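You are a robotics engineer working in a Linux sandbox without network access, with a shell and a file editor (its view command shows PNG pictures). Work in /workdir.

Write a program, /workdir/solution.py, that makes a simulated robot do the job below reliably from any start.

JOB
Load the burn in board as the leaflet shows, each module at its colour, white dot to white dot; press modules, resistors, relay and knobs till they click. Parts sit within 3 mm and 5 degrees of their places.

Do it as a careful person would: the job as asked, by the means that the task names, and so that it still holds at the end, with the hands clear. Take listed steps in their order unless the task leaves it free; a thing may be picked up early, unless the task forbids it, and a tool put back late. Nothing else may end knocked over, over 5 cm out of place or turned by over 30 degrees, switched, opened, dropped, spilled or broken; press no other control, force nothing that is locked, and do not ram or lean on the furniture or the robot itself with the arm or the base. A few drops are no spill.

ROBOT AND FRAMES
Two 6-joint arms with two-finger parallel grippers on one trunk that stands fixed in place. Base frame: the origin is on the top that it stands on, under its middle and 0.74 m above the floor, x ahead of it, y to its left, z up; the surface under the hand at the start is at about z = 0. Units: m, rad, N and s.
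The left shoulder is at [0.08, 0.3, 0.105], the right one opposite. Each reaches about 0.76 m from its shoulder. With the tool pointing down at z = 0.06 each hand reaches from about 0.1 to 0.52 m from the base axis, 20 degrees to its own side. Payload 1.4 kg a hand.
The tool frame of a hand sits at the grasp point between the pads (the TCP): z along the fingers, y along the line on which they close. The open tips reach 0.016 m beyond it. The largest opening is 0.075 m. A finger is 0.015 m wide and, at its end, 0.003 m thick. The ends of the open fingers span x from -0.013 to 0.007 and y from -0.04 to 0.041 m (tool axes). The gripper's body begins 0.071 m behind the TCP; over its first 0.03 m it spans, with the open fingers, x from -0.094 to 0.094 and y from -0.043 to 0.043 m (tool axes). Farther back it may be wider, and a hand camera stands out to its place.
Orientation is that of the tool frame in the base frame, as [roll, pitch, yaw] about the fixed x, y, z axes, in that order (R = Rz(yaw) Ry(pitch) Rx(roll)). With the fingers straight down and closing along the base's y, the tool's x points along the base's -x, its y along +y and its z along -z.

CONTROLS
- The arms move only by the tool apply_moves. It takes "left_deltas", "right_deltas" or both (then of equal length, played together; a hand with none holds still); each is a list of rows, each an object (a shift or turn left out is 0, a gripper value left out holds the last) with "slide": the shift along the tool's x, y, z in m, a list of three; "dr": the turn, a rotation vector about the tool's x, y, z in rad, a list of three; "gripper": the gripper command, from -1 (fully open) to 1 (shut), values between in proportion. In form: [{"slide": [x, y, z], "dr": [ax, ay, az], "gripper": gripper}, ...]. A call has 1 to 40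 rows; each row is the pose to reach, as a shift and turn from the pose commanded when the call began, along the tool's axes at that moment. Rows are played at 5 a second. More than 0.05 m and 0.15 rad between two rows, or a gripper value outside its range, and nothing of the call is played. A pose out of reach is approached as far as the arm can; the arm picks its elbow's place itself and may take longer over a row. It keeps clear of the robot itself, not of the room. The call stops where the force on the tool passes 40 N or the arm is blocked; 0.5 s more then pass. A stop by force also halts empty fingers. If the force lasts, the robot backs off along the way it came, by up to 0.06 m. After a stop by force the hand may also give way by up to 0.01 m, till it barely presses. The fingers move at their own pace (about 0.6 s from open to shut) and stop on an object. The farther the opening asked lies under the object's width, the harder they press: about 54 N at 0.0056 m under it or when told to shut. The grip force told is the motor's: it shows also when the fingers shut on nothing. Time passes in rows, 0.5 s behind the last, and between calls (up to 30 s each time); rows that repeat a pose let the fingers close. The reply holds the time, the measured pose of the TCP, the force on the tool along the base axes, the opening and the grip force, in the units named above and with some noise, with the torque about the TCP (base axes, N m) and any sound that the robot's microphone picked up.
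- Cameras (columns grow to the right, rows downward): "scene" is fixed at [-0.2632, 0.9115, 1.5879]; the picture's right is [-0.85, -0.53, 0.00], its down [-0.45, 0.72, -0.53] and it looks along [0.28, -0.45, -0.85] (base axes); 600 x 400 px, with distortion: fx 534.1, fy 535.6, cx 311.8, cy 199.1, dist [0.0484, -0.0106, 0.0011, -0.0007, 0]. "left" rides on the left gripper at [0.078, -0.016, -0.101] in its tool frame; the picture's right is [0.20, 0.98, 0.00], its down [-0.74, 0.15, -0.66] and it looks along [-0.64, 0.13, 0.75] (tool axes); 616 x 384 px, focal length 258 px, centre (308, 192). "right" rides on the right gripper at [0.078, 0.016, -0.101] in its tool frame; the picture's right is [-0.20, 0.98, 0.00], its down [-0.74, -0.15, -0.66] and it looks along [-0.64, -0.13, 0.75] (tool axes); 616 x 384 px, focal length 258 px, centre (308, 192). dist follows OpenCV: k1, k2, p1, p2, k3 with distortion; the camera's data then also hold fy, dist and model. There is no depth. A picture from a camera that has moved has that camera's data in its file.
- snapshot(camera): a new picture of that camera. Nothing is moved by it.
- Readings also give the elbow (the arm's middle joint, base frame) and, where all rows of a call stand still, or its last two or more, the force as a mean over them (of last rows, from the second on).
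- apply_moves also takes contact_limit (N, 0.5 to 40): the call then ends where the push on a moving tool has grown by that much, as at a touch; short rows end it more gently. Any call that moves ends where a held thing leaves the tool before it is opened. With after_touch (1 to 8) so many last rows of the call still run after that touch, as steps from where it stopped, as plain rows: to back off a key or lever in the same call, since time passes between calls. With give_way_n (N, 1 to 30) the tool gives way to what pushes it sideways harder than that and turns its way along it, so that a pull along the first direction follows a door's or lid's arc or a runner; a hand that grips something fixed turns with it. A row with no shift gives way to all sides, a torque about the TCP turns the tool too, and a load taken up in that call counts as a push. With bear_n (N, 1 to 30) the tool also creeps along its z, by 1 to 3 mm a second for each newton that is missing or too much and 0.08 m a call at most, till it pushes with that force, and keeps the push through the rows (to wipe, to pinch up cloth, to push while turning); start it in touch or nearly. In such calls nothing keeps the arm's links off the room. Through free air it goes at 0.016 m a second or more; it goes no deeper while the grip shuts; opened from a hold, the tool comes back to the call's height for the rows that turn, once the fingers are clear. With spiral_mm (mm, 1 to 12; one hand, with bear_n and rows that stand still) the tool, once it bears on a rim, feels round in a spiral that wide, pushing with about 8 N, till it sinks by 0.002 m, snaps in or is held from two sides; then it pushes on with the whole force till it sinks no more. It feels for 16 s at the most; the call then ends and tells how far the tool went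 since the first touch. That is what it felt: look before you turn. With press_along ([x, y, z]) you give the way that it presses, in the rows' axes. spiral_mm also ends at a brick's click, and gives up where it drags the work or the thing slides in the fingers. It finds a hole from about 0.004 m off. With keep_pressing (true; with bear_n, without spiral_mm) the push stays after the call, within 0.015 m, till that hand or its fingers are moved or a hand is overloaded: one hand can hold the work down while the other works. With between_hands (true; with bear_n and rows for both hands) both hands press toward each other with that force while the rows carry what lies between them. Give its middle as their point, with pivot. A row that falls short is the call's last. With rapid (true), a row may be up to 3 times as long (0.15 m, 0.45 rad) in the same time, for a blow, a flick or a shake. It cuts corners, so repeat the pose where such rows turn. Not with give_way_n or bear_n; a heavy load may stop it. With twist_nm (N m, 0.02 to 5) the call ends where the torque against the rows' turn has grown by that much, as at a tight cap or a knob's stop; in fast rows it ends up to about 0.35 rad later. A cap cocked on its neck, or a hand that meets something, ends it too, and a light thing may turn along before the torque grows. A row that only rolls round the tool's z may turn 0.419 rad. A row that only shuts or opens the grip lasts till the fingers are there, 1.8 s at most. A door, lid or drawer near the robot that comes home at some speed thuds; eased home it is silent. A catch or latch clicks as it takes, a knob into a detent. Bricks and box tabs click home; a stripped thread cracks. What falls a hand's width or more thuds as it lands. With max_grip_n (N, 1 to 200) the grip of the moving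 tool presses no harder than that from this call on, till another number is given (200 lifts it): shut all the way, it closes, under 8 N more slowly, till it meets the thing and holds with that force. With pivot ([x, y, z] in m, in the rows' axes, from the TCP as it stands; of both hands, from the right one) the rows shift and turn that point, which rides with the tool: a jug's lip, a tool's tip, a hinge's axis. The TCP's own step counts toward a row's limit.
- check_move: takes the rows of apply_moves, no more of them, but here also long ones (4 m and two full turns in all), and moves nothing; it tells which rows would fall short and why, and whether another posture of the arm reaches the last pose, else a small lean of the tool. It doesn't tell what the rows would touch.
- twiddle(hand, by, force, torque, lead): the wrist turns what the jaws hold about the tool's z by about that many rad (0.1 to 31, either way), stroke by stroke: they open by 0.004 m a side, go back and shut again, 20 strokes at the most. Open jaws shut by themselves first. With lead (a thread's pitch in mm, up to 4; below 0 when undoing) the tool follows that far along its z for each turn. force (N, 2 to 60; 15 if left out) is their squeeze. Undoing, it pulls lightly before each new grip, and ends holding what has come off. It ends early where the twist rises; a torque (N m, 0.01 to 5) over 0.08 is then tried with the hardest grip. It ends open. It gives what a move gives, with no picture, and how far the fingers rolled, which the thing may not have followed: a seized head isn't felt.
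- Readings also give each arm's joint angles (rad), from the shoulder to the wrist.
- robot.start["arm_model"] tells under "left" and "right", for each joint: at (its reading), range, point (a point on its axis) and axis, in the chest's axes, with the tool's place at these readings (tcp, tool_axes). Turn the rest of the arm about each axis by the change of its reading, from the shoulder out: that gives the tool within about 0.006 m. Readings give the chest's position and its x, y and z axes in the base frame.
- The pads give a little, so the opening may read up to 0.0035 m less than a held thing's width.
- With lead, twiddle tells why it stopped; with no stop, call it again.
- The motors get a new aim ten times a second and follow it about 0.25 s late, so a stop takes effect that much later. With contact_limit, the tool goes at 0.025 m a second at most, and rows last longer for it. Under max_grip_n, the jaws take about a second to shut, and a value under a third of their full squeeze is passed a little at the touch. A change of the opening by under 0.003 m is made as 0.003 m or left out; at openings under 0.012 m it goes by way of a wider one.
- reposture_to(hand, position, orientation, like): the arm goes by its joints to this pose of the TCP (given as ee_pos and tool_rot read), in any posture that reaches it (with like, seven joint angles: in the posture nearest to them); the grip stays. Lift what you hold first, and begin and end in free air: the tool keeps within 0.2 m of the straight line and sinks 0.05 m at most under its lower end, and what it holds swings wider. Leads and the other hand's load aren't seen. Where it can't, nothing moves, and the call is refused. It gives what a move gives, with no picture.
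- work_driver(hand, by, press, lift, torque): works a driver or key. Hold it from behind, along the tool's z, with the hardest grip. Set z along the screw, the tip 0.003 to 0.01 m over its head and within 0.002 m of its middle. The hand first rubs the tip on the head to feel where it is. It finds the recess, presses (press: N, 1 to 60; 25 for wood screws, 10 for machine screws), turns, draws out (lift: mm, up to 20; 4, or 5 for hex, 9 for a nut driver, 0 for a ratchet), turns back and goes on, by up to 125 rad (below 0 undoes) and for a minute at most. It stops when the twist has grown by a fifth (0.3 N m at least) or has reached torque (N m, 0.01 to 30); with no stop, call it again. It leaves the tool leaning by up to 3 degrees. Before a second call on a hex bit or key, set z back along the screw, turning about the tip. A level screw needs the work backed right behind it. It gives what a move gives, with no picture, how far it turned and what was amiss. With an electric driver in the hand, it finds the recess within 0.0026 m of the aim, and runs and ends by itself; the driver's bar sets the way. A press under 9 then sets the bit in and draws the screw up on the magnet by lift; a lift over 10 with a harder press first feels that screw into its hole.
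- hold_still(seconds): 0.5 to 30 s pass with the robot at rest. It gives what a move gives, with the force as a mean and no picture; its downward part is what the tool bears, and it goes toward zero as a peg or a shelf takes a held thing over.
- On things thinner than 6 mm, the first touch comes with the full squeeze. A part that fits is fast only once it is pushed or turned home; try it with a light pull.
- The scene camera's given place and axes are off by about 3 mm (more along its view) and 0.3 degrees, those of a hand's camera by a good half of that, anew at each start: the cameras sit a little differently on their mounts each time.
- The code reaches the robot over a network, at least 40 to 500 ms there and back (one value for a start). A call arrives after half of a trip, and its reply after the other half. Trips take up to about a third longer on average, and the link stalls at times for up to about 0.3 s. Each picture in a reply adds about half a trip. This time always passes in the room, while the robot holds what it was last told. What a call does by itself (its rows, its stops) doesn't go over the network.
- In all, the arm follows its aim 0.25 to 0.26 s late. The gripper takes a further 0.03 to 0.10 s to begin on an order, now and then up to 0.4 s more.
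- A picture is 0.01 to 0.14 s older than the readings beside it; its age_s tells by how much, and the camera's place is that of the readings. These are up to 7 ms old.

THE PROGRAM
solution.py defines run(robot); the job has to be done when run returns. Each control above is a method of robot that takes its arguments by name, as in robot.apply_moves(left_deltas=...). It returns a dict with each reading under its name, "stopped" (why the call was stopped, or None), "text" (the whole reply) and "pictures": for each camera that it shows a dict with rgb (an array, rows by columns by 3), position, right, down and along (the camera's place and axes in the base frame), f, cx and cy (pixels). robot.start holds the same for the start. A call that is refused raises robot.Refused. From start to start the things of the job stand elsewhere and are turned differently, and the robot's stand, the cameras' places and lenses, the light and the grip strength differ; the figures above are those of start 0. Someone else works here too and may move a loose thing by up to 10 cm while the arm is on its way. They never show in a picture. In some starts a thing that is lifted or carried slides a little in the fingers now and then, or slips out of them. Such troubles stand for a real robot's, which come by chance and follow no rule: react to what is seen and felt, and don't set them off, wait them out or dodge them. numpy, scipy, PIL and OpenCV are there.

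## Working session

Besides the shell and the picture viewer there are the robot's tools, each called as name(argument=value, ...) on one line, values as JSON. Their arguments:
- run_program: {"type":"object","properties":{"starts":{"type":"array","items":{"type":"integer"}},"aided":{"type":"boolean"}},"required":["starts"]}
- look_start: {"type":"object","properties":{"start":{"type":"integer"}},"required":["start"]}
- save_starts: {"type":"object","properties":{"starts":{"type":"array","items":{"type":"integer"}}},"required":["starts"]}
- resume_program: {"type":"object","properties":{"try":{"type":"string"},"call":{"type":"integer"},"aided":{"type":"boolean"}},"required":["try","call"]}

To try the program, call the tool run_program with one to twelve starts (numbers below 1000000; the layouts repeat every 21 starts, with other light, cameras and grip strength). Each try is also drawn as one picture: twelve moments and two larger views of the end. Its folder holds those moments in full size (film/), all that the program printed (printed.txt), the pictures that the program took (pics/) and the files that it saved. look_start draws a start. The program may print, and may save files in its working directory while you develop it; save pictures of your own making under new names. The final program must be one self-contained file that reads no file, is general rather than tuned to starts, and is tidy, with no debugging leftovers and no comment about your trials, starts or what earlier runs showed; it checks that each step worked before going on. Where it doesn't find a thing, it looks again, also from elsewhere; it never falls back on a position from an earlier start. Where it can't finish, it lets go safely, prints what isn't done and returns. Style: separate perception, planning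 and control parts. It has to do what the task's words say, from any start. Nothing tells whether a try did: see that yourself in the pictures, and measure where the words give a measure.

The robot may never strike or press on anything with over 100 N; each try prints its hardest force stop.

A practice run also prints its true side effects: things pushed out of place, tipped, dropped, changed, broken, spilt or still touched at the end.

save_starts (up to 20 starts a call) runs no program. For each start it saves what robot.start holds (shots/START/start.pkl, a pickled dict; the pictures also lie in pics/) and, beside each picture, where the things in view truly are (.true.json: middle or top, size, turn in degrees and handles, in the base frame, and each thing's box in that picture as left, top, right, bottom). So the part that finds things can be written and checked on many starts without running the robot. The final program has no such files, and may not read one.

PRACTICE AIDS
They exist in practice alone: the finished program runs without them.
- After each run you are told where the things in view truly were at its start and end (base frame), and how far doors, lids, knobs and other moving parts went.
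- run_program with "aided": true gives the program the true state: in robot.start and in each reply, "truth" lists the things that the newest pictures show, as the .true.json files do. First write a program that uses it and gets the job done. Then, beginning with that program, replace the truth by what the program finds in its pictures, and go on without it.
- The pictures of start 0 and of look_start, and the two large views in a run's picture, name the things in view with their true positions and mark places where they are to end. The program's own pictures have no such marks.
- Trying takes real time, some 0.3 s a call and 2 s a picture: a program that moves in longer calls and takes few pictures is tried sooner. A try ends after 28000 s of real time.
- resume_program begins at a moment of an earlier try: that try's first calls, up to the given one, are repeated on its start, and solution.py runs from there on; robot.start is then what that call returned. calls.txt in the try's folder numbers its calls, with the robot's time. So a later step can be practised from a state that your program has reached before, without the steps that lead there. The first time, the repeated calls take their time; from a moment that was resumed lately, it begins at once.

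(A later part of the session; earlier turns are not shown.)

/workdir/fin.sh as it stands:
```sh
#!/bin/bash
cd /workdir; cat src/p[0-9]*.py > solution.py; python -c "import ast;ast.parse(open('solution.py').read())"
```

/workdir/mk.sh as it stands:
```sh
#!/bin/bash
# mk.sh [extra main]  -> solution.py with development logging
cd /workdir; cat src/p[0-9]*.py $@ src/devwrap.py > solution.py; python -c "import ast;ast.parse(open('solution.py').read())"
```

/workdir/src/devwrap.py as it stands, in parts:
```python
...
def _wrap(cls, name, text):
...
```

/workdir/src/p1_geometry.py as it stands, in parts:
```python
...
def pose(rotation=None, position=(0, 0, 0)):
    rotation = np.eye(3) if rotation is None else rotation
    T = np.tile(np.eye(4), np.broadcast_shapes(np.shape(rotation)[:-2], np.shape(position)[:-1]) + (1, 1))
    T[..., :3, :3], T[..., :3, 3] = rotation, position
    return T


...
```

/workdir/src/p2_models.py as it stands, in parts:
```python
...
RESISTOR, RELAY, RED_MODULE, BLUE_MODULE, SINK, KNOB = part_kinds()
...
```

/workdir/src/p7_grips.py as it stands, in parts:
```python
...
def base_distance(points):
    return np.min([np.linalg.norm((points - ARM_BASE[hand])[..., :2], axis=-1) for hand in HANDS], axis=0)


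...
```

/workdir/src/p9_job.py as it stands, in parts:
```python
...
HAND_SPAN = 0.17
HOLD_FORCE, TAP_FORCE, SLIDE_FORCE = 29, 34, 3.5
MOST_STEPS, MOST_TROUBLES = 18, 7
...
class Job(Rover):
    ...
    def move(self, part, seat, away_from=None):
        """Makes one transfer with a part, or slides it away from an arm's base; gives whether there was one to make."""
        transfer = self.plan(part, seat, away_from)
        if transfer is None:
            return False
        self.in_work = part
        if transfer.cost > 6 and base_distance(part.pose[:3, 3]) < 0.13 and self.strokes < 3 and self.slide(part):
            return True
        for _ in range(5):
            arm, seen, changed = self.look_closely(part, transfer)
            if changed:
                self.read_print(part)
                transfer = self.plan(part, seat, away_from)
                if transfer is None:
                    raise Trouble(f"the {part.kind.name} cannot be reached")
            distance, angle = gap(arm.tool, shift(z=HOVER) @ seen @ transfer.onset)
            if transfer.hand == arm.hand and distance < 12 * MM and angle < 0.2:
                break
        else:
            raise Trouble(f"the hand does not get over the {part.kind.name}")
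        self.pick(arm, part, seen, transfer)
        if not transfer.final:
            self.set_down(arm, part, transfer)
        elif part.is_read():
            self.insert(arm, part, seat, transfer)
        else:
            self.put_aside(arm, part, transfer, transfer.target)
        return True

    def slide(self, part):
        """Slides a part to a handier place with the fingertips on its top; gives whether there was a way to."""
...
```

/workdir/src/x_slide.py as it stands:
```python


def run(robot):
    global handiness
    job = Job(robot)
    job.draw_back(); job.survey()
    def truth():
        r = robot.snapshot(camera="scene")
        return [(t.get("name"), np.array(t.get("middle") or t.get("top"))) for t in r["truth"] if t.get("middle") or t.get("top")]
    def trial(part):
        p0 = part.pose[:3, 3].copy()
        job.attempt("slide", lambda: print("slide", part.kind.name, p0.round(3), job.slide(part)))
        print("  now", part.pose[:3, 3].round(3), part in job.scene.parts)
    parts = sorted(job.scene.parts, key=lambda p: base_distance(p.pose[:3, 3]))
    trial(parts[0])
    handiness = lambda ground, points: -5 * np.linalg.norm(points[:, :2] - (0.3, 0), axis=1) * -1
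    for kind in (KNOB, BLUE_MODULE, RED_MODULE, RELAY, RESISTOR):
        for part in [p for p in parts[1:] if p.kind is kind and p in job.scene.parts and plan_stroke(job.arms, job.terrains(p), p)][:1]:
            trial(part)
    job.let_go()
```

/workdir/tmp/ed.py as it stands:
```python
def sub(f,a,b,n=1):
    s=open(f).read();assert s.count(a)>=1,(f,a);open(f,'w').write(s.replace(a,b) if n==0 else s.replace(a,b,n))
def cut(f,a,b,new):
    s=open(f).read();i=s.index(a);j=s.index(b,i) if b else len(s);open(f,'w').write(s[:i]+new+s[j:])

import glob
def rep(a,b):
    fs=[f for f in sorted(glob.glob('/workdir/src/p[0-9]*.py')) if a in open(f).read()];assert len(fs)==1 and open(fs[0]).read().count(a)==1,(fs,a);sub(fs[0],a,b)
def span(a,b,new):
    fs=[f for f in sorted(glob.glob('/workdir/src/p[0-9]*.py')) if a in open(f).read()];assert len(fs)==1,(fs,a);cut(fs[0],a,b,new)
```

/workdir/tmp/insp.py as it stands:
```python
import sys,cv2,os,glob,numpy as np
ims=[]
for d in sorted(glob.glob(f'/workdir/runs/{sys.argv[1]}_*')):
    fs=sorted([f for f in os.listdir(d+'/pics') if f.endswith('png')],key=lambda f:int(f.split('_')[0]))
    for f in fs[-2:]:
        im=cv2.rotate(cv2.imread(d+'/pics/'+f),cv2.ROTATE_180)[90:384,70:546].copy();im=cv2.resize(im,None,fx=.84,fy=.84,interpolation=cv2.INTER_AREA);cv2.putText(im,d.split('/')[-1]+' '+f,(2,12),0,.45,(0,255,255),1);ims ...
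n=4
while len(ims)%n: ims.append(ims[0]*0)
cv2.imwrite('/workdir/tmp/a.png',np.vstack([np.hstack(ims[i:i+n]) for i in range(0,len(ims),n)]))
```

View /workdir/tmp/a.png

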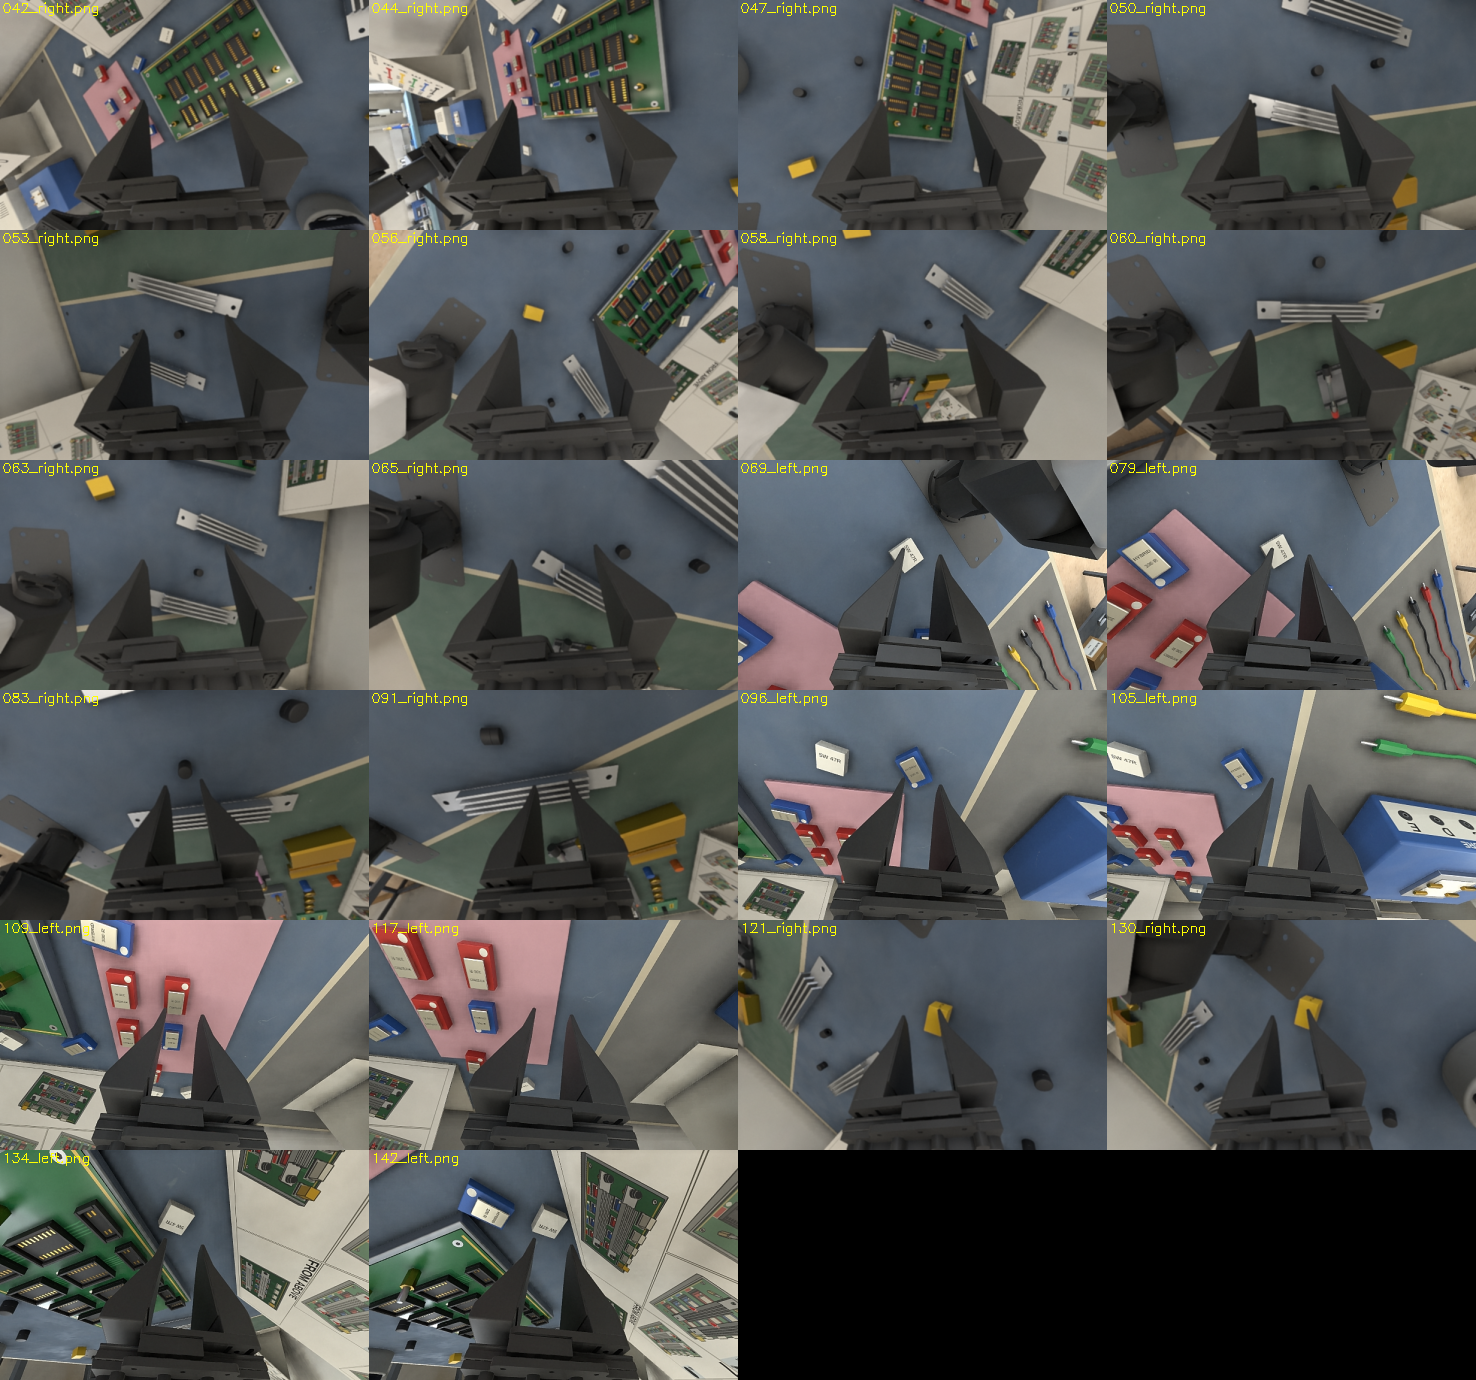

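```bash
cd /workdir && PYTHONPATH=tmp python - <<'EOF'
from ed import *
rep("SLIDE_FORCE = 29, 34, 3.5","SLIDE_FORCE = 29, 34, 6.5")
rep('''        if transfer.cost > 6 and base_distance(part.pose[:3, 3]) < 0.13 and self.strokes < 3 and self.slide(part):
            return True
''','''        cramped = transfer.cost > 6 and base_distance(part.pose[:3, 3]) < 0.13
        if cramped and part.kind is not KNOB and self.strokes < 3 and self.slide(part):
            return True
''')
EOF
sed -i 's/for kind in (KNOB, BLUE_MODULE, RED_MODULE, RELAY, RESISTOR):/for kind in (BLUE_MODULE, RED_MODULE, RELAY):/; s/plan_stroke(job.arms, job.terrains(p), p)\]\[:1\]/p.pose[2, 3] < 0.0125 and plan_stroke(job.arms, job.terrains(p), p)][:2]/' src/x_slide.py && ./mk.sh src/x_slide.py
```

```text
(no output)
```

run_program(starts=[104], aided=true)

```text
start 104: the program ran to its end; ended at 230 s after 82 calls; force stops 0; side effects: none; picture: runs/034_start104/film.png
truly, at the start (base frame, m): heat sink middle [0.389, -0.196, 0.011], turned 165.0 degrees; heat sink middle [0.316, -0.353, 0.011], turned -19.0 degrees; red hybrid module middle [0.357, 0.335, 0.015], turned -86.0 degrees; blue hybrid module middle [0.309, 0.268, 0.015], turned 174.0 degrees; blue hybrid module middle [0.419, 0.34, 0.015], turned 94.0 degrees; red hybrid module middle [0.423, 0.282, 0.015], turned -86.0 degrees; blue hybrid module middle [0.467, 0.205, 0.009], turned -147.0 degrees; red hybrid module middle [0.51, 0.319, 0.015], turned -94.0 degrees; blue hybrid module middle [0.217, 0.421, 0.009], turned 127.0 degrees; red hybrid module middle [0.361, 0.277, 0.015], turned -86.0 degrees; load resistor middle [0.155, 0.316, 0.006], turned -96.0 degrees; load resistor middle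 [0.574, 0.398, 0.006], turned -55.0 degrees; load resistor middle [0.477, 0.107, 0.006], turned -50.0 degrees; load resistor middle [0.59, 0.328, 0.006], turned 166.0 degrees; push knob middle [0.206, 0.073, 0.009], turned 166.0 degrees; push knob middle [0.429, -0.268, 0.009], turned 24.0 degrees
truly, at the end (base frame, m): heat sink middle [0.389, -0.196, 0.011], turned 165.0 degrees; heat sink middle [0.316, -0.353, 0.011], turned -19.0 degrees; red hybrid module middle [0.357, 0.335, 0.015], turned -86.0 degrees; blue hybrid module middle [0.309, 0.268, 0.015], turned 174.0 degrees; blue hybrid module middle [0.419, 0.34, 0.015], turned 94.0 degrees; red hybrid module middle [0.423, 0.282, 0.015], turned -86.0 degrees; blue hybrid module middle [0.467, 0.205, 0.009], turned -147.0 degrees; red hybrid module middle [0.51, 0.319, 0.015], turned -94.0 degrees; blue hybrid module middle [0.215, 0.431, 0.009], turned 124.0 degrees; red hybrid module middle [0.361, 0.277, 0.015], turned -86.0 degrees; load resistor middle [0.225, 0.334, 0.006], turned -98.0 degrees; load resistor middle [0.574, 0.398, 0.006], turned -55.0 degrees; load resistor middle [0.477, 0.107, 0.006], turned -50.0 degrees; load resistor middle [0.59, 0.328, 0.006], turned 166.0 degrees; push knob middle [0.206, 0.073, 0.009], turned 166.0 degrees; push knob middle [0.429, -0.268, 0.009], turned 24.0 degrees
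calls 82 pics 28 sim 230 cpu 39 {'moves': 0, 'tries': 0, 'taps': 0, 'searches': 0} said 6 ['slide resistor [0.151 0.318 0.006] True', '  now [0.22  0.336 0.006] True', 'slide: the blue module is not where it was'] ['  now [ 0.078 -0.176  0.011] True']
```

```bash
cd /workdir && cat runs/034_start104/diag.txt
```

```text
49 survey 19 parts, least merit 1.36 l0.56+0.8 l0.77+0.7 l0.79+0.7 l0.78+0.5 l0.63+0.3 l0.85+0.3 l0.85+0.5 l0.71+0.6
60 SAID slide resistor [0.151 0.318 0.006] True
60 SAID   now [0.22  0.336 0.006] True
69 SAID slide: the blue module is not where it was
69 SAID   now [0.198 0.505 0.009] False
81 SAID slide relay [ 0.141 -0.135  0.011] True
81 SAID   now [ 0.078 -0.176  0.011] True
```

```bash
cd /workdir && PYTHONPATH=tmp python - <<'EOF'
from ed import *
rep("SLIDE_FORCE = 29, 34, 6.5","SLIDE_FORCE = 29, 34, 3.5")
EOF
cat >> src/devwrap.py <<'EOF'
_wrap(Job, 'slide', lambda j, r, n, part: 'SLIDE %s %s -> %s' % (part.kind.name, r, part.pose[:3, 3]))
EOF
./mk.sh && python tmp/undef.py && python tmp/insp.py 032
```

```text
undefined set()
unused []
write-only attributes set()
unknown attributes set()
```

View /workdir/tmp/a.png

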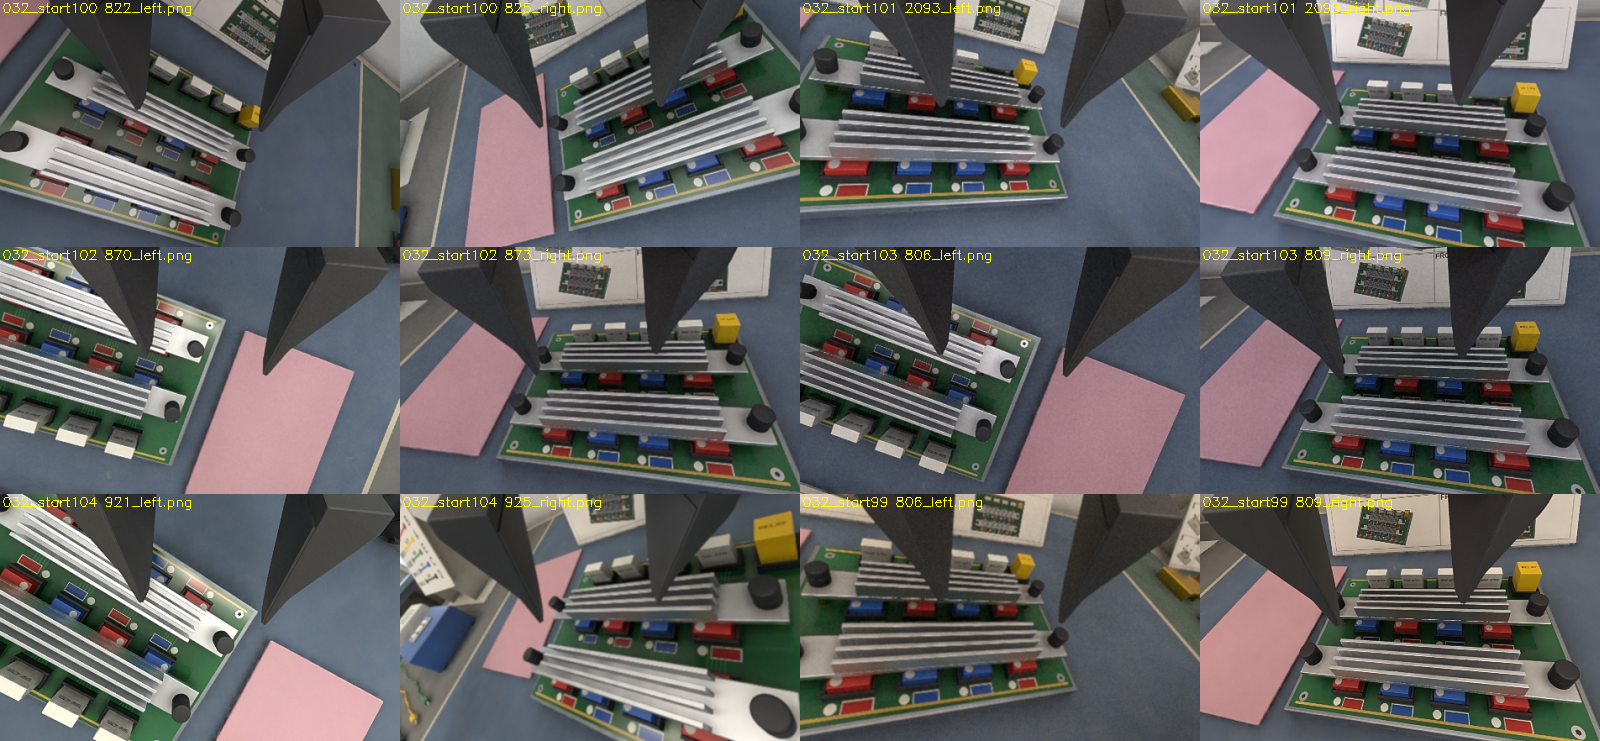

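run_program(starts=[101,104])

```text
start 101: the program ran to its end; ended at 1561 s after 846 calls; force stops 0; side effects: none; picture: runs/035_start101/film.png
truly, at the start (base frame, m): heat sink middle [0.34, -0.198, 0.011], turned -8.0 degrees; heat sink middle [0.264, -0.295, 0.011], turned -1.0 degrees; red hybrid module middle [0.423, 0.367, 0.009], turned 22.0 degrees; blue hybrid module middle [0.285, 0.167, 0.015], turned -90.0 degrees; blue hybrid module middle [0.411, 0.225, 0.015], turned 90.0 degrees; red hybrid module middle [0.411, 0.167, 0.015], turned -90.0 degrees; blue hybrid module middle [0.482, 0.144, 0.015], turned -148.0 degrees; red hybrid module middle [0.498, 0.21, 0.015], turned 7.0 degrees; blue hybrid module middle [0.264, 0.237, 0.015], turned -1.0 degrees; red hybrid module middle [0.348, 0.167, 0.015], turned -90.0 degrees; load resistor middle [0.63, 0.272, 0.006], turned -3.0 degrees; load resistor middle [0.593, 0.216, 0.006], turned -155.0 degrees; load resistor middle [0.152, 0.029, 0.006], turned 150.0 degrees; load resistor middle [0.176, 0.382, 0.006], turned -170.0 degrees; push knob middle [0.449, -0.387, 0.009], turned 108.0 degrees; push knob middle [0.172, -0.02, 0.009], turned 173.0 degrees
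truly, at the end (base frame, m): heat sink middle [0.362, -0.03, 0.052], turned 90.0 degrees; heat sink middle [0.293, -0.03, 0.052], turned 90.0 degrees; red hybrid module middle [0.294, 0.042, 0.033], turned -89.0 degrees; blue hybrid module middle [0.362, -0.054, 0.033], turned -90.0 degrees; blue hybrid module middle [0.294, -0.006, 0.033], turned -90.0 degrees; red hybrid module middle [0.294, -0.102, 0.033], turned -90.0 degrees; blue hybrid module middle [0.294, -0.054, 0.033], turned -90.0 degrees; red hybrid module middle [0.362, -0.006, 0.033], turned -89.0 degrees; blue hybrid module middle [0.362, 0.042, 0.033], turned -90.0 degrees; red hybrid module middle [0.362, -0.102, 0.033], turned -90.0 degrees; load resistor middle [0.418, -0.006, 0.038], turned 90.0 degrees; load resistor middle [0.418, -0.054, 0.038], turned 90.0 degrees; load resistor middle [0.418, -0.102, 0.038], turned 90.0 degrees; load resistor middle [0.418, 0.042, 0.038], turned 91.0 degrees; push knob middle [0.362, -0.138, 0.056], turned 110.0 degrees; push knob middle [0.362, 0.078, 0.056], turned -88.0 degrees
calls 846 pics 136 sim 1561 cpu 153 {'moves': 30, 'tries': 21, 'taps': 2, 'searches': 2} said 4 ['resistor 1: the resistor is not where it was', 'resistor 2: no clear way for the right arm', 'resistor 4: the part has slipped from the left hand'] ['the board is loaded']

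start 104: the program ran to its end; ended at 1588 s after 827 calls; force stops 0; side effects: none; picture: runs/035_start104/film.png
truly, at the start (base frame, m): heat sink middle [0.389, -0.196, 0.011], turned 165.0 degrees; heat sink middle [0.316, -0.353, 0.011], turned -19.0 degrees; red hybrid module middle [0.357, 0.335, 0.015], turned -86.0 degrees; blue hybrid module middle [0.309, 0.268, 0.015], turned 174.0 degrees; blue hybrid module middle [0.419, 0.34, 0.015], turned 94.0 degrees; red hybrid module middle [0.423, 0.282, 0.015], turned -86.0 degrees; blue hybrid module middle [0.467, 0.205, 0.009], turned -147.0 degrees; red hybrid module middle [0.51, 0.319, 0.015], turned -94.0 degrees; blue hybrid module middle [0.217, 0.421, 0.009], turned 127.0 degrees; red hybrid module middle [0.361, 0.277, 0.015], turned -86.0 degrees; load resistor middle [0.155, 0.316, 0.006], turned -96.0 degrees; load resistor middle [0.574, 0.398, 0.006], turned -55.0 degrees; load resistor middle [0.477, 0.107, 0.006], turned -50.0 degrees; load resistor middle [0.59, 0.328, 0.006], turned 166.0 degrees; push knob middle [0.206, 0.073, 0.009], turned 166.0 degrees; push knob middle [0.429, -0.268, 0.009], turned 24.0 degrees
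truly, at the end (base frame, m): heat sink middle [0.362, 0.071, 0.052], turned -90.0 degrees; heat sink middle [0.293, 0.069, 0.052], turned 90.0 degrees; red hybrid module middle [0.294, 0.142, 0.033], turned -91.0 degrees; blue hybrid module middle [0.362, 0.046, 0.033], turned -90.0 degrees; blue hybrid module middle [0.294, 0.094, 0.033], turned -90.0 degrees; red hybrid module middle [0.362, -0.002, 0.033], turned -90.0 degrees; blue hybrid module middle [0.294, 0.046, 0.033], turned -90.0 degrees; red hybrid module middle [0.362, 0.094, 0.033], turned -90.0 degrees; blue hybrid module middle [0.362, 0.142, 0.033], turned -90.0 degrees; red hybrid module middle [0.294, -0.002, 0.033], turned -91.0 degrees; load resistor middle [0.418, 0.046, 0.038], turned 90.0 degrees; load resistor middle [0.418, 0.142, 0.038], turned -90.0 degrees; load resistor middle [0.418, -0.002, 0.038], turned 90.0 degrees; load resistor middle [0.418, 0.094, 0.038], turned 90.0 degrees; push knob middle [0.362, 0.178, 0.056], turned -155.0 degrees; push knob middle [0.362, -0.038, 0.056], turned 147.0 degrees
calls 827 pics 128 sim 1588 cpu 217 {'moves': 28, 'tries': 22, 'taps': 0, 'searches': 0} said 1 ['the board is loaded'] []
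```

```bash
cd /workdir && grep -n -B3 -A4 "SLIDE" runs/035_start101/diag.txt | cut -c1-200; grep -n -B1 -A3 "SLIDE" runs/035_start104/diag.txt | cut -c1-200; grep -n -B4 -A3 "no clear way" runs/035_start101/diag.txt | cut -c1-220;  grep -n -B3 -A2 " tap " runs/035_start101/diag.txt | cut -c1-220; ./fin.sh && cp solution.py final_v4.py && cp -r src src_bak10
```

```text
15-150 resistor 2: clicked 1 home 1
16:160 SLIDE resistor True -> [0.221 0.336 0.006] l0.94+0.9 l0.95+0.9
17-166  pick resistor left at 0.220 0.336 0.006 tilt 25>25 w28 cost 5.4 final 0 l0.95+1.0
18-171   down at 0.295 0.375 h0.83+0.8
19-177  pick resistor left at 0.294 0.375 0.011 tilt 35>45 w28 cost 3.6 final 0 l0.95+1.0
10-146   pressed 2 steps
11-148 resistor 1: clicked 1 home 1
12-158  pick resistor left at 0.628 0.259 0.005 tilt 40>40 w28 cost 5.6 final 0 l0.72+1.0 l0.63+0.9
13-163   down at 0.155 -0.120 h0.59+0.9
14:164 SAID resistor 2: no clear way for the right arm
15-171  pick resistor right at 0.154 -0.126 0.006 tilt 45>35 w28 cost 3.6 final 0 l0.75+1.0
16-176   down at 0.370 -0.415 h0.88+0.9
17-183  pick resistor right at 0.372 -0.415 0.014 tilt 10>10 w12 cost 1.7 final 1 l0.79+1.0
18-192   lined up held moved 1.6mm 1.7deg, board off 1.0mm h0.67+0.5 B0.81/602 h0.71+0.5 B0.80/577
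19-199   pressed 4 steps
20-214   pressed 3 steps B0.80/655 s0.68+1.0 B0.76/842
21:215   tap True
22-215 resistor 2: clicked 0 home 1
23-226  pick resistor left at 0.596 0.204 0.005 tilt 35>45 w28 cost 3.7 final 0 l0.88+1.0
--
48-396    call apply_moves {'heard': 'pop'}
49-396   pressed 3 steps
50-408   pressed 2 steps B0.81/322 s0.76+1.0 B0.82/239
51:409   tap True
52-409 relay 1: clicked 0 home 1
53-418  pick blue module left at 0.267 0.230 0.013 tilt 5>5 w40 cost 2.0 final 1 l0.86+0.8
```

run_program(starts=[105,106,107,108,109,110])

```text
start 105: the program ran to its end; ended at 1582 s after 792 calls; force stops 0; side effects: none; picture: runs/036_start105/film.png
truly, at the start (base frame, m): heat sink middle [0.271, -0.348, 0.011], turned -157.0 degrees; heat sink middle [0.442, -0.337, 0.011], turned -89.0 degrees; red hybrid module middle [0.348, 0.325, 0.015], turned -90.0 degrees; blue hybrid module middle [0.184, 0.153, 0.009], turned 128.0 degrees; blue hybrid module middle [0.411, 0.325, 0.015], turned 90.0 degrees; red hybrid module middle [0.411, 0.267, 0.015], turned -90.0 degrees; blue hybrid module middle [0.49, 0.243, 0.015], turned 8.0 degrees; red hybrid module middle [0.474, 0.325, 0.015], turned 90.0 degrees; blue hybrid module middle [0.208, 0.387, 0.009], turned -56.0 degrees; red hybrid module middle [0.3, 0.299, 0.015], turned 176.0 degrees; load resistor middle [0.561, 0.415, 0.006], turned -4.0 degrees; load resistor middle [0.361, 0.424, 0.009], turned 107.0 degrees; load resistor middle [0.212, 0.458, 0.006], turned 32.0 degrees; load resistor middle [0.382, 0.228, 0.01], turned -159.0 degrees; push knob middle [0.324, -0.217, 0.009], turned 124.0 degrees; push knob middle [0.338, -0.122, 0.009], turned 104.0 degrees
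truly, at the end (base frame, m): heat sink middle [0.294, 0.07, 0.052], turned -90.0 degrees; heat sink middle [0.362, 0.071, 0.052], turned 90.0 degrees; red hybrid module middle [0.294, 0.142, 0.033], turned -91.0 degrees; blue hybrid module middle [0.294, 0.046, 0.033], turned -90.0 degrees; blue hybrid module middle [0.294, 0.094, 0.033], turned -90.0 degrees; red hybrid module middle [0.294, -0.002, 0.033], turned -91.0 degrees; blue hybrid module middle [0.362, 0.046, 0.033], turned -90.0 degrees; red hybrid module middle [0.362, 0.094, 0.033], turned -90.0 degrees; blue hybrid module middle [0.362, 0.142, 0.033], turned -90.0 degrees; red hybrid module middle [0.362, -0.002, 0.033], turned -90.0 degrees; load resistor middle [0.418, 0.046, 0.038], turned -90.0 degrees; load resistor middle [0.418, 0.094, 0.038], turned 89.0 degrees; load resistor middle [0.418, 0.142, 0.038], turned -90.0 degrees; load resistor middle [0.418, -0.002, 0.038], turned 90.0 degrees; push knob middle [0.294, -0.038, 0.056], turned 160.0 degrees; push knob middle [0.294, 0.178, 0.056], turned -57.0 degrees
the board is loaded

start 106: the program ran to its end; ended at 1666 s after 764 calls; force stops 0; side effects: none; picture: runs/036_start106/film.png
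truly, at the start (base frame, m): heat sink middle [0.357, -0.451, 0.011], turned -170.0 degrees; heat sink middle [0.373, -0.277, 0.011], turned -6.0 degrees; red hybrid module middle [0.34, 0.264, 0.015], turned -50.0 degrees; blue hybrid module middle [0.217, 0.175, 0.009], turned -144.0 degrees; blue hybrid module middle [0.423, 0.32, 0.015], turned 118.0 degrees; red hybrid module middle [0.447, 0.204, 0.015], turned -69.0 degrees; blue hybrid module middle [0.494, 0.119, 0.009], turned -147.0 degrees; red hybrid module middle [0.482, 0.255, 0.015], turned 90.0 degrees; blue hybrid module middle [0.282, 0.271, 0.015], turned 17.0 degrees; red hybrid module middle [0.356, 0.198, 0.015], turned -90.0 degrees; load resistor middle [0.18, 0.029, 0.006], turned -60.0 degrees; load resistor middle [0.549, 0.263, 0.006], turned 58.0 degrees; load resistor middle [0.22, 0.103, 0.006], turned 97.0 degrees; load resistor middle [0.482, 0.384, 0.006], turned -146.0 degrees; push knob middle [0.609, -0.289, 0.009], turned 159.0 degrees; push knob middle [0.493, -0.082, 0.009], turned -173.0 degrees
truly, at the end (base frame, m): heat sink middle [0.295, -0.03, 0.052], turned -90.0 degrees; heat sink middle [0.362, -0.031, 0.052], turned 90.0 degrees; red hybrid module middle [0.294, 0.042, 0.033], turned -90.0 degrees; blue hybrid module middle [0.362, -0.054, 0.033], turned -90.0 degrees; blue hybrid module middle [0.362, 0.042, 0.033], turned -90.0 degrees; red hybrid module middle [0.362, -0.102, 0.033], turned -91.0 degrees; blue hybrid module middle [0.294, -0.054, 0.033], turned -90.0 degrees; red hybrid module middle [0.362, -0.006, 0.033], turned -90.0 degrees; blue hybrid module middle [0.294, -0.006, 0.033], turned -90.0 degrees; red hybrid module middle [0.294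, -0.102, 0.033], turned -90.0 degrees; load resistor middle [0.418, -0.102, 0.038], turned -91.0 degrees; load resistor middle [0.418, -0.006, 0.038], turned -90.0 degrees; load resistor middle [0.418, -0.054, 0.038], turned 90.0 degrees; load resistor middle [0.418, 0.042, 0.038], turned 90.0 degrees; push knob middle [0.362, -0.138, 0.056], turned 137.0 degrees; push knob middle [0.362, 0.078, 0.056], turned 81.0 degrees
resistor 1: no clear way for the left arm
heat sink 2: the part has slipped from the right hand
the board is loaded

start 107: the program ran to its end; ended at 1827 s after 853 calls; force stops 0; side effects: none; picture: runs/036_start107/film.png
truly, at the start (base frame, m): heat sink middle [0.238, -0.203, 0.011], turned 177.0 degrees; heat sink middle [0.275, -0.317, 0.011], turned 179.0 degrees; red hybrid module middle [0.348, 0.225, 0.015], turned -90.0 degrees; blue hybrid module middle [0.403, 0.217, 0.015], turned 108.0 degrees; red hybrid module middle [0.431, 0.155, 0.015], turned 69.0 degrees; blue hybrid module middle [0.47, 0.086, 0.009], turned -48.0 degrees; red hybrid module middle [0.52, 0.231, 0.012], turned -76.0 degrees; blue hybrid module middle [0.239, 0.234, 0.012], turned -100.0 degrees; red hybrid module middle [0.343, 0.132, 0.013], turned -154.0 degrees; load resistor middle [0.474, 0.355, 0.006], turned 180.0 degrees; load resistor middle [0.283, 0.366, 0.006], turned -6.0 degrees; load resistor middle [0.459, 0.217, 0.012], turned 71.0 degrees; load resistor middle [0.407, 0.359, 0.006], turned 177.0 degrees; push knob middle [0.316, -0.444, 0.009], turned 134.0 degrees; push knob middle [0.533, -0.324, 0.009], turned 53.0 degrees; push knob middle [0.485, -0.186, 0.009], turned -11.0 degrees
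truly, at the end (base frame, m): heat sink middle [0.362, -0.03, 0.052], turned -90.0 degrees; heat sink middle [0.294, -0.031, 0.052], turned -90.0 degrees; red hybrid module middle [0.362, -0.006, 0.033], turned -90.0 degrees; blue hybrid module middle [0.362, -0.054, 0.033], turned -90.0 degrees; blue hybrid module middle [0.294, -0.006, 0.033], turned -90.0 degrees; red hybrid module middle [0.362, -0.102, 0.033], turned -90.0 degrees; blue hybrid module middle [0.294, -0.054, 0.033], turned -90.0 degrees; red hybrid module middle [0.294, 0.042, 0.033], turned -90.0 degrees; blue hybrid module middle [0.362, 0.042, 0.033], turned -90.0 degrees; red hybrid module middle [0.294, -0.102, 0.033], turned -90.0 degrees; load resistor middle [0.418, -0.054, 0.038], turned -90.0 degrees; load resistor middle [0.418, 0.042, 0.038], turned 90.0 degrees; load resistor middle [0.418, -0.102, 0.038], turned 90.0 degrees; load resistor middle [0.418, -0.006, 0.038], turned 90.0 degrees; push knob middle [0.294, -0.138, 0.056], turned -160.0 degrees; push knob middle [0.362, -0.138, 0.056], turned -35.0 degrees
resistor 1: the resistor is not where it was
blue module 2: the blue module has slid too far in the fingers
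the board is loaded

start 108: the program ran to its end; ended at 1492 s after 748 calls; force stops 0; side effects: none; picture: runs/036_start108/film.png
truly, at the start (base frame, m): heat sink middle [0.296, -0.103, 0.011], turned -3.0 degrees; heat sink middle [0.542, -0.261, 0.011], turned -153.0 degrees; red hybrid module middle [0.365, 0.373, 0.015], turned -113.0 degrees; blue hybrid module middle [0.285, 0.267, 0.015], turned -90.0 degrees; blue hybrid module middle [0.424, 0.457, 0.009], turned -88.0 degrees; red hybrid module middle [0.411, 0.267, 0.015], turned -90.0 degrees; blue hybrid module middle [0.493, 0.271, 0.015], turned 151.0 degrees; red hybrid module middle [0.548, 0.395, 0.009], turned -99.0 degrees; blue hybrid module middle [0.296, 0.341, 0.015], turned 40.0 degrees; red hybrid module middle [0.348, 0.267, 0.015], turned -90.0 degrees; load resistor middle [0.492, 0.184, 0.006], turned 157.0 degrees; load resistor middle [0.448, 0.335, 0.012], turned 40.0 degrees; load resistor middle [0.173, 0.377, 0.006], turned -179.0 degrees; load resistor middle [0.492, 0.49, 0.006], turned -8.0 degrees; push knob middle [0.356, -0.253, 0.009], turned -19.0 degrees; push knob middle [0.216, -0.201, 0.009], turned -164.0 degrees
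truly, at the end (base frame, m): heat sink middle [0.362, 0.071, 0.052], turned -90.0 degrees; heat sink middle [0.293, 0.071, 0.052], turned -90.0 degrees; red hybrid module middle [0.362, 0.094, 0.033], turned -90.0 degrees; blue hybrid module middle [0.294, 0.046, 0.033], turned -90.0 degrees; blue hybrid module middle [0.362, 0.142, 0.033], turned -90.0 degrees; red hybrid module middle [0.362, -0.002, 0.033], turned -90.0 degrees; blue hybrid module middle [0.362, 0.046, 0.033], turned -90.0 degrees; red hybrid module middle [0.294, 0.142, 0.033], turned -90.0 degrees; blue hybrid module middle [0.294, 0.094, 0.033], turned -90.0 degrees; red hybrid module middle [0.294, -0.002, 0.033], turned -90.0 degrees; load resistor middle [0.418, -0.002, 0.038], turned 90.0 degrees; load resistor middle [0.418, 0.046, 0.038], turned 91.0 degrees; load resistor middle [0.418, 0.094, 0.038], turned 90.0 degrees; load resistor middle [0.418, 0.142, 0.038], turned 90.0 degrees; push knob middle [0.294, -0.038, 0.056], turned 15.0 degrees; push knob middle [0.362, -0.038, 0.056], turned 110.0 degrees
blue module 1: the blue module is not where it was
the board is loaded

start 109: the program ran to its end; ended at 1973 s after 923 calls; force stops 1, the hardest at 40 N; side effects: none; picture: runs/036_start109/film.png
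truly, at the start (base frame, m): heat sink middle [0.344, -0.273, 0.011], turned -1.0 degrees; heat sink middle [0.378, -0.335, 0.011], turned 0.0 degrees; red hybrid module middle [0.348, 0.175, 0.015], turned -90.0 degrees; blue hybrid module middle [0.285, 0.117, 0.015], turned -90.0 degrees; blue hybrid module middle [0.38, 0.235, 0.015], turned 177.0 degrees; red hybrid module middle [0.411, 0.117, 0.015], turned -90.0 degrees; blue hybrid module middle [0.494, 0.112, 0.015], turned 91.0 degrees; red hybrid module middle [0.537, 0.312, 0.009], turned 153.0 degrees; blue hybrid module middle [0.266, 0.178, 0.015], turned 43.0 degrees; red hybrid module middle [0.352, 0.079, 0.012], turned -62.0 degrees; load resistor middle [0.588, 0.286, 0.006], turned 177.0 degrees; load resistor middle [0.175, 0.08, 0.006], turned 114.0 degrees; load resistor middle [0.283, 0.342, 0.006], turned -22.0 degrees; load resistor middle [0.506, 0.041, 0.006], turned 172.0 degrees; push knob middle [0.164, -0.292, 0.009], turned -13.0 degrees; push knob middle [0.616, -0.393, 0.009], turned -47.0 degrees
truly, at the end (base frame, m): heat sink middle [0.361, -0.081, 0.052], turned 90.0 degrees; heat sink middle [0.293, -0.08, 0.052], turned 90.0 degrees; red hybrid module middle [0.362, -0.056, 0.033], turned -90.0 degrees; blue hybrid module middle [0.362, -0.104, 0.033], turned -90.0 degrees; blue hybrid module middle [0.362, -0.008, 0.033], turned -90.0 degrees; red hybrid module middle [0.362, -0.152, 0.033], turned -90.0 degrees; blue hybrid module middle [0.294, -0.104, 0.033], turned -91.0 degrees; red hybrid module middle [0.294, -0.008, 0.033], turned -90.0 degrees; blue hybrid module middle [0.294, -0.056, 0.033], turned -90.0 degrees; red hybrid module middle [0.294,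 -0.152, 0.033], turned -90.0 degrees; load resistor middle [0.418, -0.152, 0.038], turned -90.0 degrees; load resistor middle [0.418, -0.056, 0.038], turned -91.0 degrees; load resistor middle [0.418, -0.008, 0.038], turned -90.0 degrees; load resistor middle [0.418, -0.104, 0.038], turned 90.0 degrees; push knob middle [0.362, 0.028, 0.056], turned -165.0 degrees; push knob middle [0.362, -0.188, 0.056], turned -10.0 degrees
resistor 2: the resistor is not home
resistor 2: the resistor is not where it was
blue module 3: the part has slipped from the left hand
knob 1: the knob is not where it was
knob 1: no clear way for the left arm
knob 1: no clear way for the left arm
knob 1: no clear way for the left arm
knob 1: no clear way for the left arm
knob 1: no clear way for the left arm
knob 1: no clear way for the left arm
knob 1: no clear way for the left arm
knob 2: no clear way for the left arm
knob 2: no clear way for the left arm
knob 2: no clear way for the left arm
knob 2: no clear way for the left arm
knob 2: no clear way for the left arm
knob 2: no clear way for the left arm
knob 2: no clear way for the left arm
knob 2: no clear way for the left arm
knob 3: no clear way for the left arm
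knob 3: no clear way for the left arm
knob 3: no clear way for the left arm
knob 3: no clear way for the left arm
knob 3: no clear way for the left arm
knob 3: no clear way for the left arm
knob 3: no clear way for the left arm
knob 3: no clear way for the left arm
knob 4: no clear way for the left arm
knob 4: no clear way for the left arm
knob 4: no clear way for the left arm
knob 4: no clear way for the left arm
knob 4: no clear way for the left arm
knob 4: no clear way for the left arm
knob 4: no clear way for the left arm
knob 4: no clear way for the left arm
knob 3: the right arm fell short: row 6 (row 6: the arm would meet the robot's body; short by 0.003 m and 0.0 rad)
the board is loaded

start 110: the program ran to its end; ended at 1416 s after 795 calls; force stops 0; side effects: none; picture: runs/036_start110/film.png
truly, at the start (base frame, m): heat sink middle [0.313, -0.17, 0.011], turned -6.0 degrees; heat sink middle [0.343, -0.268, 0.011], turned 2.0 degrees; red hybrid module middle [0.344, 0.29, 0.015], turned -65.0 degrees; blue hybrid module middle [0.2, 0.181, 0.009], turned 55.0 degrees; blue hybrid module middle [0.411, 0.275, 0.015], turned 90.0 degrees; red hybrid module middle [0.404, 0.192, 0.015], turned -142.0 degrees; blue hybrid module middle [0.505, 0.144, 0.009], turned -8.0 degrees; red hybrid module middle [0.474, 0.275, 0.015], turned 90.0 degrees; blue hybrid module middle [0.237, 0.366, 0.012], turned -102.0 degrees; red hybrid module middle [0.348, 0.217, 0.015], turned -90.0 degrees; load resistor middle [0.618, 0.356, 0.006], turned -95.0 degrees; load resistor middle [0.43, 0.394, 0.006], turned 123.0 degrees; load resistor middle [0.287, 0.179, 0.01], turned -26.0 degrees; load resistor middle [0.532, 0.337, 0.006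], turned 104.0 degrees; push knob middle [0.195, -0.352, 0.009], turned 26.0 degrees; push knob middle [0.26, -0.395, 0.009], turned -86.0 degrees
truly, at the end (base frame, m): heat sink middle [0.361, 0.02, 0.052], turned 90.0 degrees; heat sink middle [0.294, 0.02, 0.052], turned 90.0 degrees; red hybrid module middle [0.294, 0.092, 0.033], turned -90.0 degrees; blue hybrid module middle [0.362, -0.004, 0.033], turned -90.0 degrees; blue hybrid module middle [0.294, 0.044, 0.033], turned -90.0 degrees; red hybrid module middle [0.294, -0.052, 0.033], turned -90.0 degrees; blue hybrid module middle [0.294, -0.004, 0.033], turned -90.0 degrees; red hybrid module middle [0.362, 0.044, 0.033], turned -90.0 degrees; blue hybrid module middle [0.362, 0.092, 0.033], turned -90.0 degrees; red hybrid module middle [0.362, -0.052, 0.033], turned -90.0 degrees; load resistor middle [0.418, 0.044, 0.038], turned 90.0 degrees; load resistor middle [0.418, 0.092, 0.038], turned 90.0 degrees; load resistor middle [0.418, -0.052, 0.038], turned 90.0 degrees; load resistor middle [0.418, -0.004, 0.038], turned -90.0 degrees; push knob middle [0.362, -0.088, 0.056], turned 141.0 degrees; push knob middle [0.294, -0.088, 0.056], turned -29.0 degrees
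the board is loaded
```

```bash
cd /workdir && awk '{print}' runs/036_start109/calls.txt | sed -n '640,923p' | awk '{printf "%s:%s:%s ", $1,$2,substr($4,1,1); if (NF>4) {printf "[%s] ", $0}} END {print ""}' | cut -c1-5000; grep -v "s apply_moves$\|s snapshot$\|s reposture_to$" runs/036_start109/calls.txt | head; ls runs/036_start109/film; ls runs/036_start109/pics | grep png | sort -n | tail -50 | tr '\n' ' '
```

```text
640:1329.5:a 641:1329.8:s 642:1331.9:a 643:1333.2:a 644:1334.4:a 645:1335.6:a 646:1336.8:a 647:1338.0:a 648:1339.3:a 649:1339.6:s 650:1342.1:a 651:1343.7:a 652:1345.3:a 653:1347.0:a 654:1348.8:a 655:1350.4:a 656:1352.7:a 657:1355.9:a 658:1356.2:s 659:1359.5:a 660:1360.7:a 661:1362.9:a 662:1364.2:a 663:1365.8:a 664:1367.9:a 665:1371.4:a 666:1371.7:s 667:1373.8:a 668:1375.1:a 669:1376.4:a 670:1377.6:a 671:1378.8:a 672:1379.1:s 673:1380.7:a 674:1382.7:a 675:1384.3:a 676:1386.0:a 677:1387.5:a 678:1389.4:a 679:1391.0:a 680:1393.2:a 681:1398.1:a 682:1405.3:a 683:1405.6:s 684:1413.3:a 685:1420.8:a 686:1421.1:s 687:1428.8:a 688:1431.8:a 689:1432.1:s 690:1434.9:a 691:1437.3:a 692:1438.9:a 693:1441.2:a 694:1446.7:a 695:1447.2:s 696:1449.1:a 697:1450.4:a 698:1451.6:a 699:1452.8:a 700:1454.1:a 701:1455.3:a 702:1456.6:a 703:1456.9:s 704:1458.9:a 705:1460.2:a 706:1461.4:a 707:1462.7:a 708:1465.0:a 709:1467.0:a 710:1468.7:a 711:1470.3:a 712:1471.9:a 713:1474.2:a 714:1474.5:s 715:1479.5:a 716:1479.9:s 717:1482.0:a 718:1484.4:a 719:1485.7:a 720:1487.3:a 721:1489.5:a 722:1494.9:a 723:1495.2:s 724:1497.3:a 725:1498.6:a 726:1499.8:a 727:1501.1:a 728:1502.3:a 729:1503.5:a 730:1504.7:a 731:1505.0:s 732:1506.6:a 733:1507.8:a 734:1509.0:a 735:1510.3:a 736:1511.5:a 737:1512.8:a 738:1515.0:a 739:1517.1:a 740:1518.7:a 741:1520.3:a 742:1522.0:a 743:1524.2:a 744:1524.6:s 745:1529.8:a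 746:1537.1:a 747:1537.4:s 748:1545.2:a 749:1552.6:a 750:1553.0:s 751:1560.7:a 752:1566.0:a 753:1566.3:s 754:1577.5:a 755:1577.8:s 756:1580.4:a 757:1614.6:a 758:1614.9:s 759:1622.7:a 760:1629.9:a 761:1630.2:s 762:1638.0:a 763:1641.0:a 764:1641.3:s 765:1643.6:a 766:1645.8:a 767:1647.1:a 768:1648.3:a 769:1649.6:a 770:1651.2:a 771:1653.2:a 772:1662.1:a 773:1663.6:a 774:1663.9:s 775:1669.7:a 776:1670.9:a 777:1672.1:a 778:1673.3:a 779:1673.6:s 780:1678.7:a 781:1680.9:a 782:1682.8:a 783:1684.4:a 784:1686.3:a 785:1688.4:a 786:1689.8:a 787:1692.0:a 788:1701.4:a 789:1702.8:a 790:1703.1:s 791:1707.9:a 792:1708.3:s 793:1710.7:a 794:1712.1:a 795:1713.4:a 796:1714.7:a 797:1716.7:a 798:1718.0:a 799:1719.2:a 800:1720.4:a 801:1722.0:a 802:1724.1:a 803:1728.0:a 804:1728.4:s 805:1730.2:a 806:1730.6:s 807:1732.4:a 808:1732.7:s 809:1735.3:a 810:1736.5:a 811:1737.7:a 812:1738.9:a 813:1740.1:a 814:1741.4:a 815:1741.7:s 816:1744.2:a 817:1746.5:a 818:1748.3:a 819:1750.1:a 820:1752.1:a 821:1752.5:s 822:1754.3:a 823:1754.6:s 824:1756.7:a 825:1758.0:a 826:1759.3:a 827:1760.5:a 828:1760.8:s 829:1762.3:a 830:1764.6:a 831:1766.5:a 832:1768.3:a 833:1770.2:a 834:1772.2:a 835:1773.8:a 836:1776.0:a 837:1781.8:a 838:1782.1:s 839:1784.3:a 840:1786.4:a 841:1788.4:a 842:1790.8:r 843:1796.6:a 844:1796.9:s 845:1800.8:a 846:1802.0:a 847:1803.8:a 848:1805.0:a 849:1806.2:a 850:1807.8:a 851:1809.9:a 852:1818.9:a 853:1823.3:a 854:1823.6:s 855:1826.2:a 856:1827.9:a 857:1829.9:a 858:1836.7:a 859:1837.0:s 860:1839.2:a 861:1841.5:a 862:1843.1:a 863:1845.3:a 864:1851.2:a 865:1851.5:s 866:1856.8:a 867:1858.0:a 868:1859.2:a 869:1860.6:a 870:1860.9:s 871:1862.5:a 872:1863.7:a 873:1865.1:a 874:1866.3:a 875:1867.6:a 876:1868.8:a 877:1871.0:a 878:1873.2:a 879:1874.8:a 880:1876.5:a 881:1878.4:a 882:1879.8:a 883:1882.0:a 884:1888.7:a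 885:1889.0:s 886:1890.8:a 887:1893.0:a 888:1894.3:a 889:1896.3:a 890:1898.5:a 891:1902.5:a 892:1902.8:s 893:1904.9:a 894:1906.1:a 895:1907.3:a 896:1908.6:a 897:1908.9:s 898:1910.4:a 899:1911.6:a 900:1913.8:a 901:1916.0:a 902:1917.6:a 903:1919.2:a 904:1921.1:a 905:1921.3:s 906:1922.8:a 907:1924.1:a 908:1925.4:a 909:1926.6:a 910:1928.8:a 911:1930.7:a 912:1932.3:a 913:1933.9:a 914:1935.5:a 915:1937.2:a 916:1939.4:a 917:1942.6:a 918:1949.9:a 919:1950.2:s 920:1957.8:a 921:1965.0:a 922:1965.4:s 923:1973.1:a 
00_0s.png
01_54s.png
02_128s.png
03_206s.png
04_319s.png
05_446s.png
06_681s.png
07_945s.png
08_1167s.png
09_1366s.png
10_1701s.png
11_1973s.png
648_left.png 655_left.png 669_left.png 681_left.png 688_right.png 695_right.png 703_right.png 712_right.png 721_right.png 727_right.png 738_left.png 741_right.png 744_right.png 751_right.png 759_right.png 770_right.png 772_right.png 779_right.png 787_right.png 801_right.png 804_left.png 807_right.png 810_left.png 812_left.png 816_left.png 819_right.png 822_right.png 832_right.png 837_right.png 849_right.png 851_right.png 863_right.png 865_right.png 867_right.png 874_right.png 880_right.png 882_right.png 887_right.png 897_right.png 904_right.png 914_right.png 919_right.png 925_right.png 930_right.png 945_right.png 953_right.png 958_right.png 966_right.png 980_left.png 983_right.png 
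```

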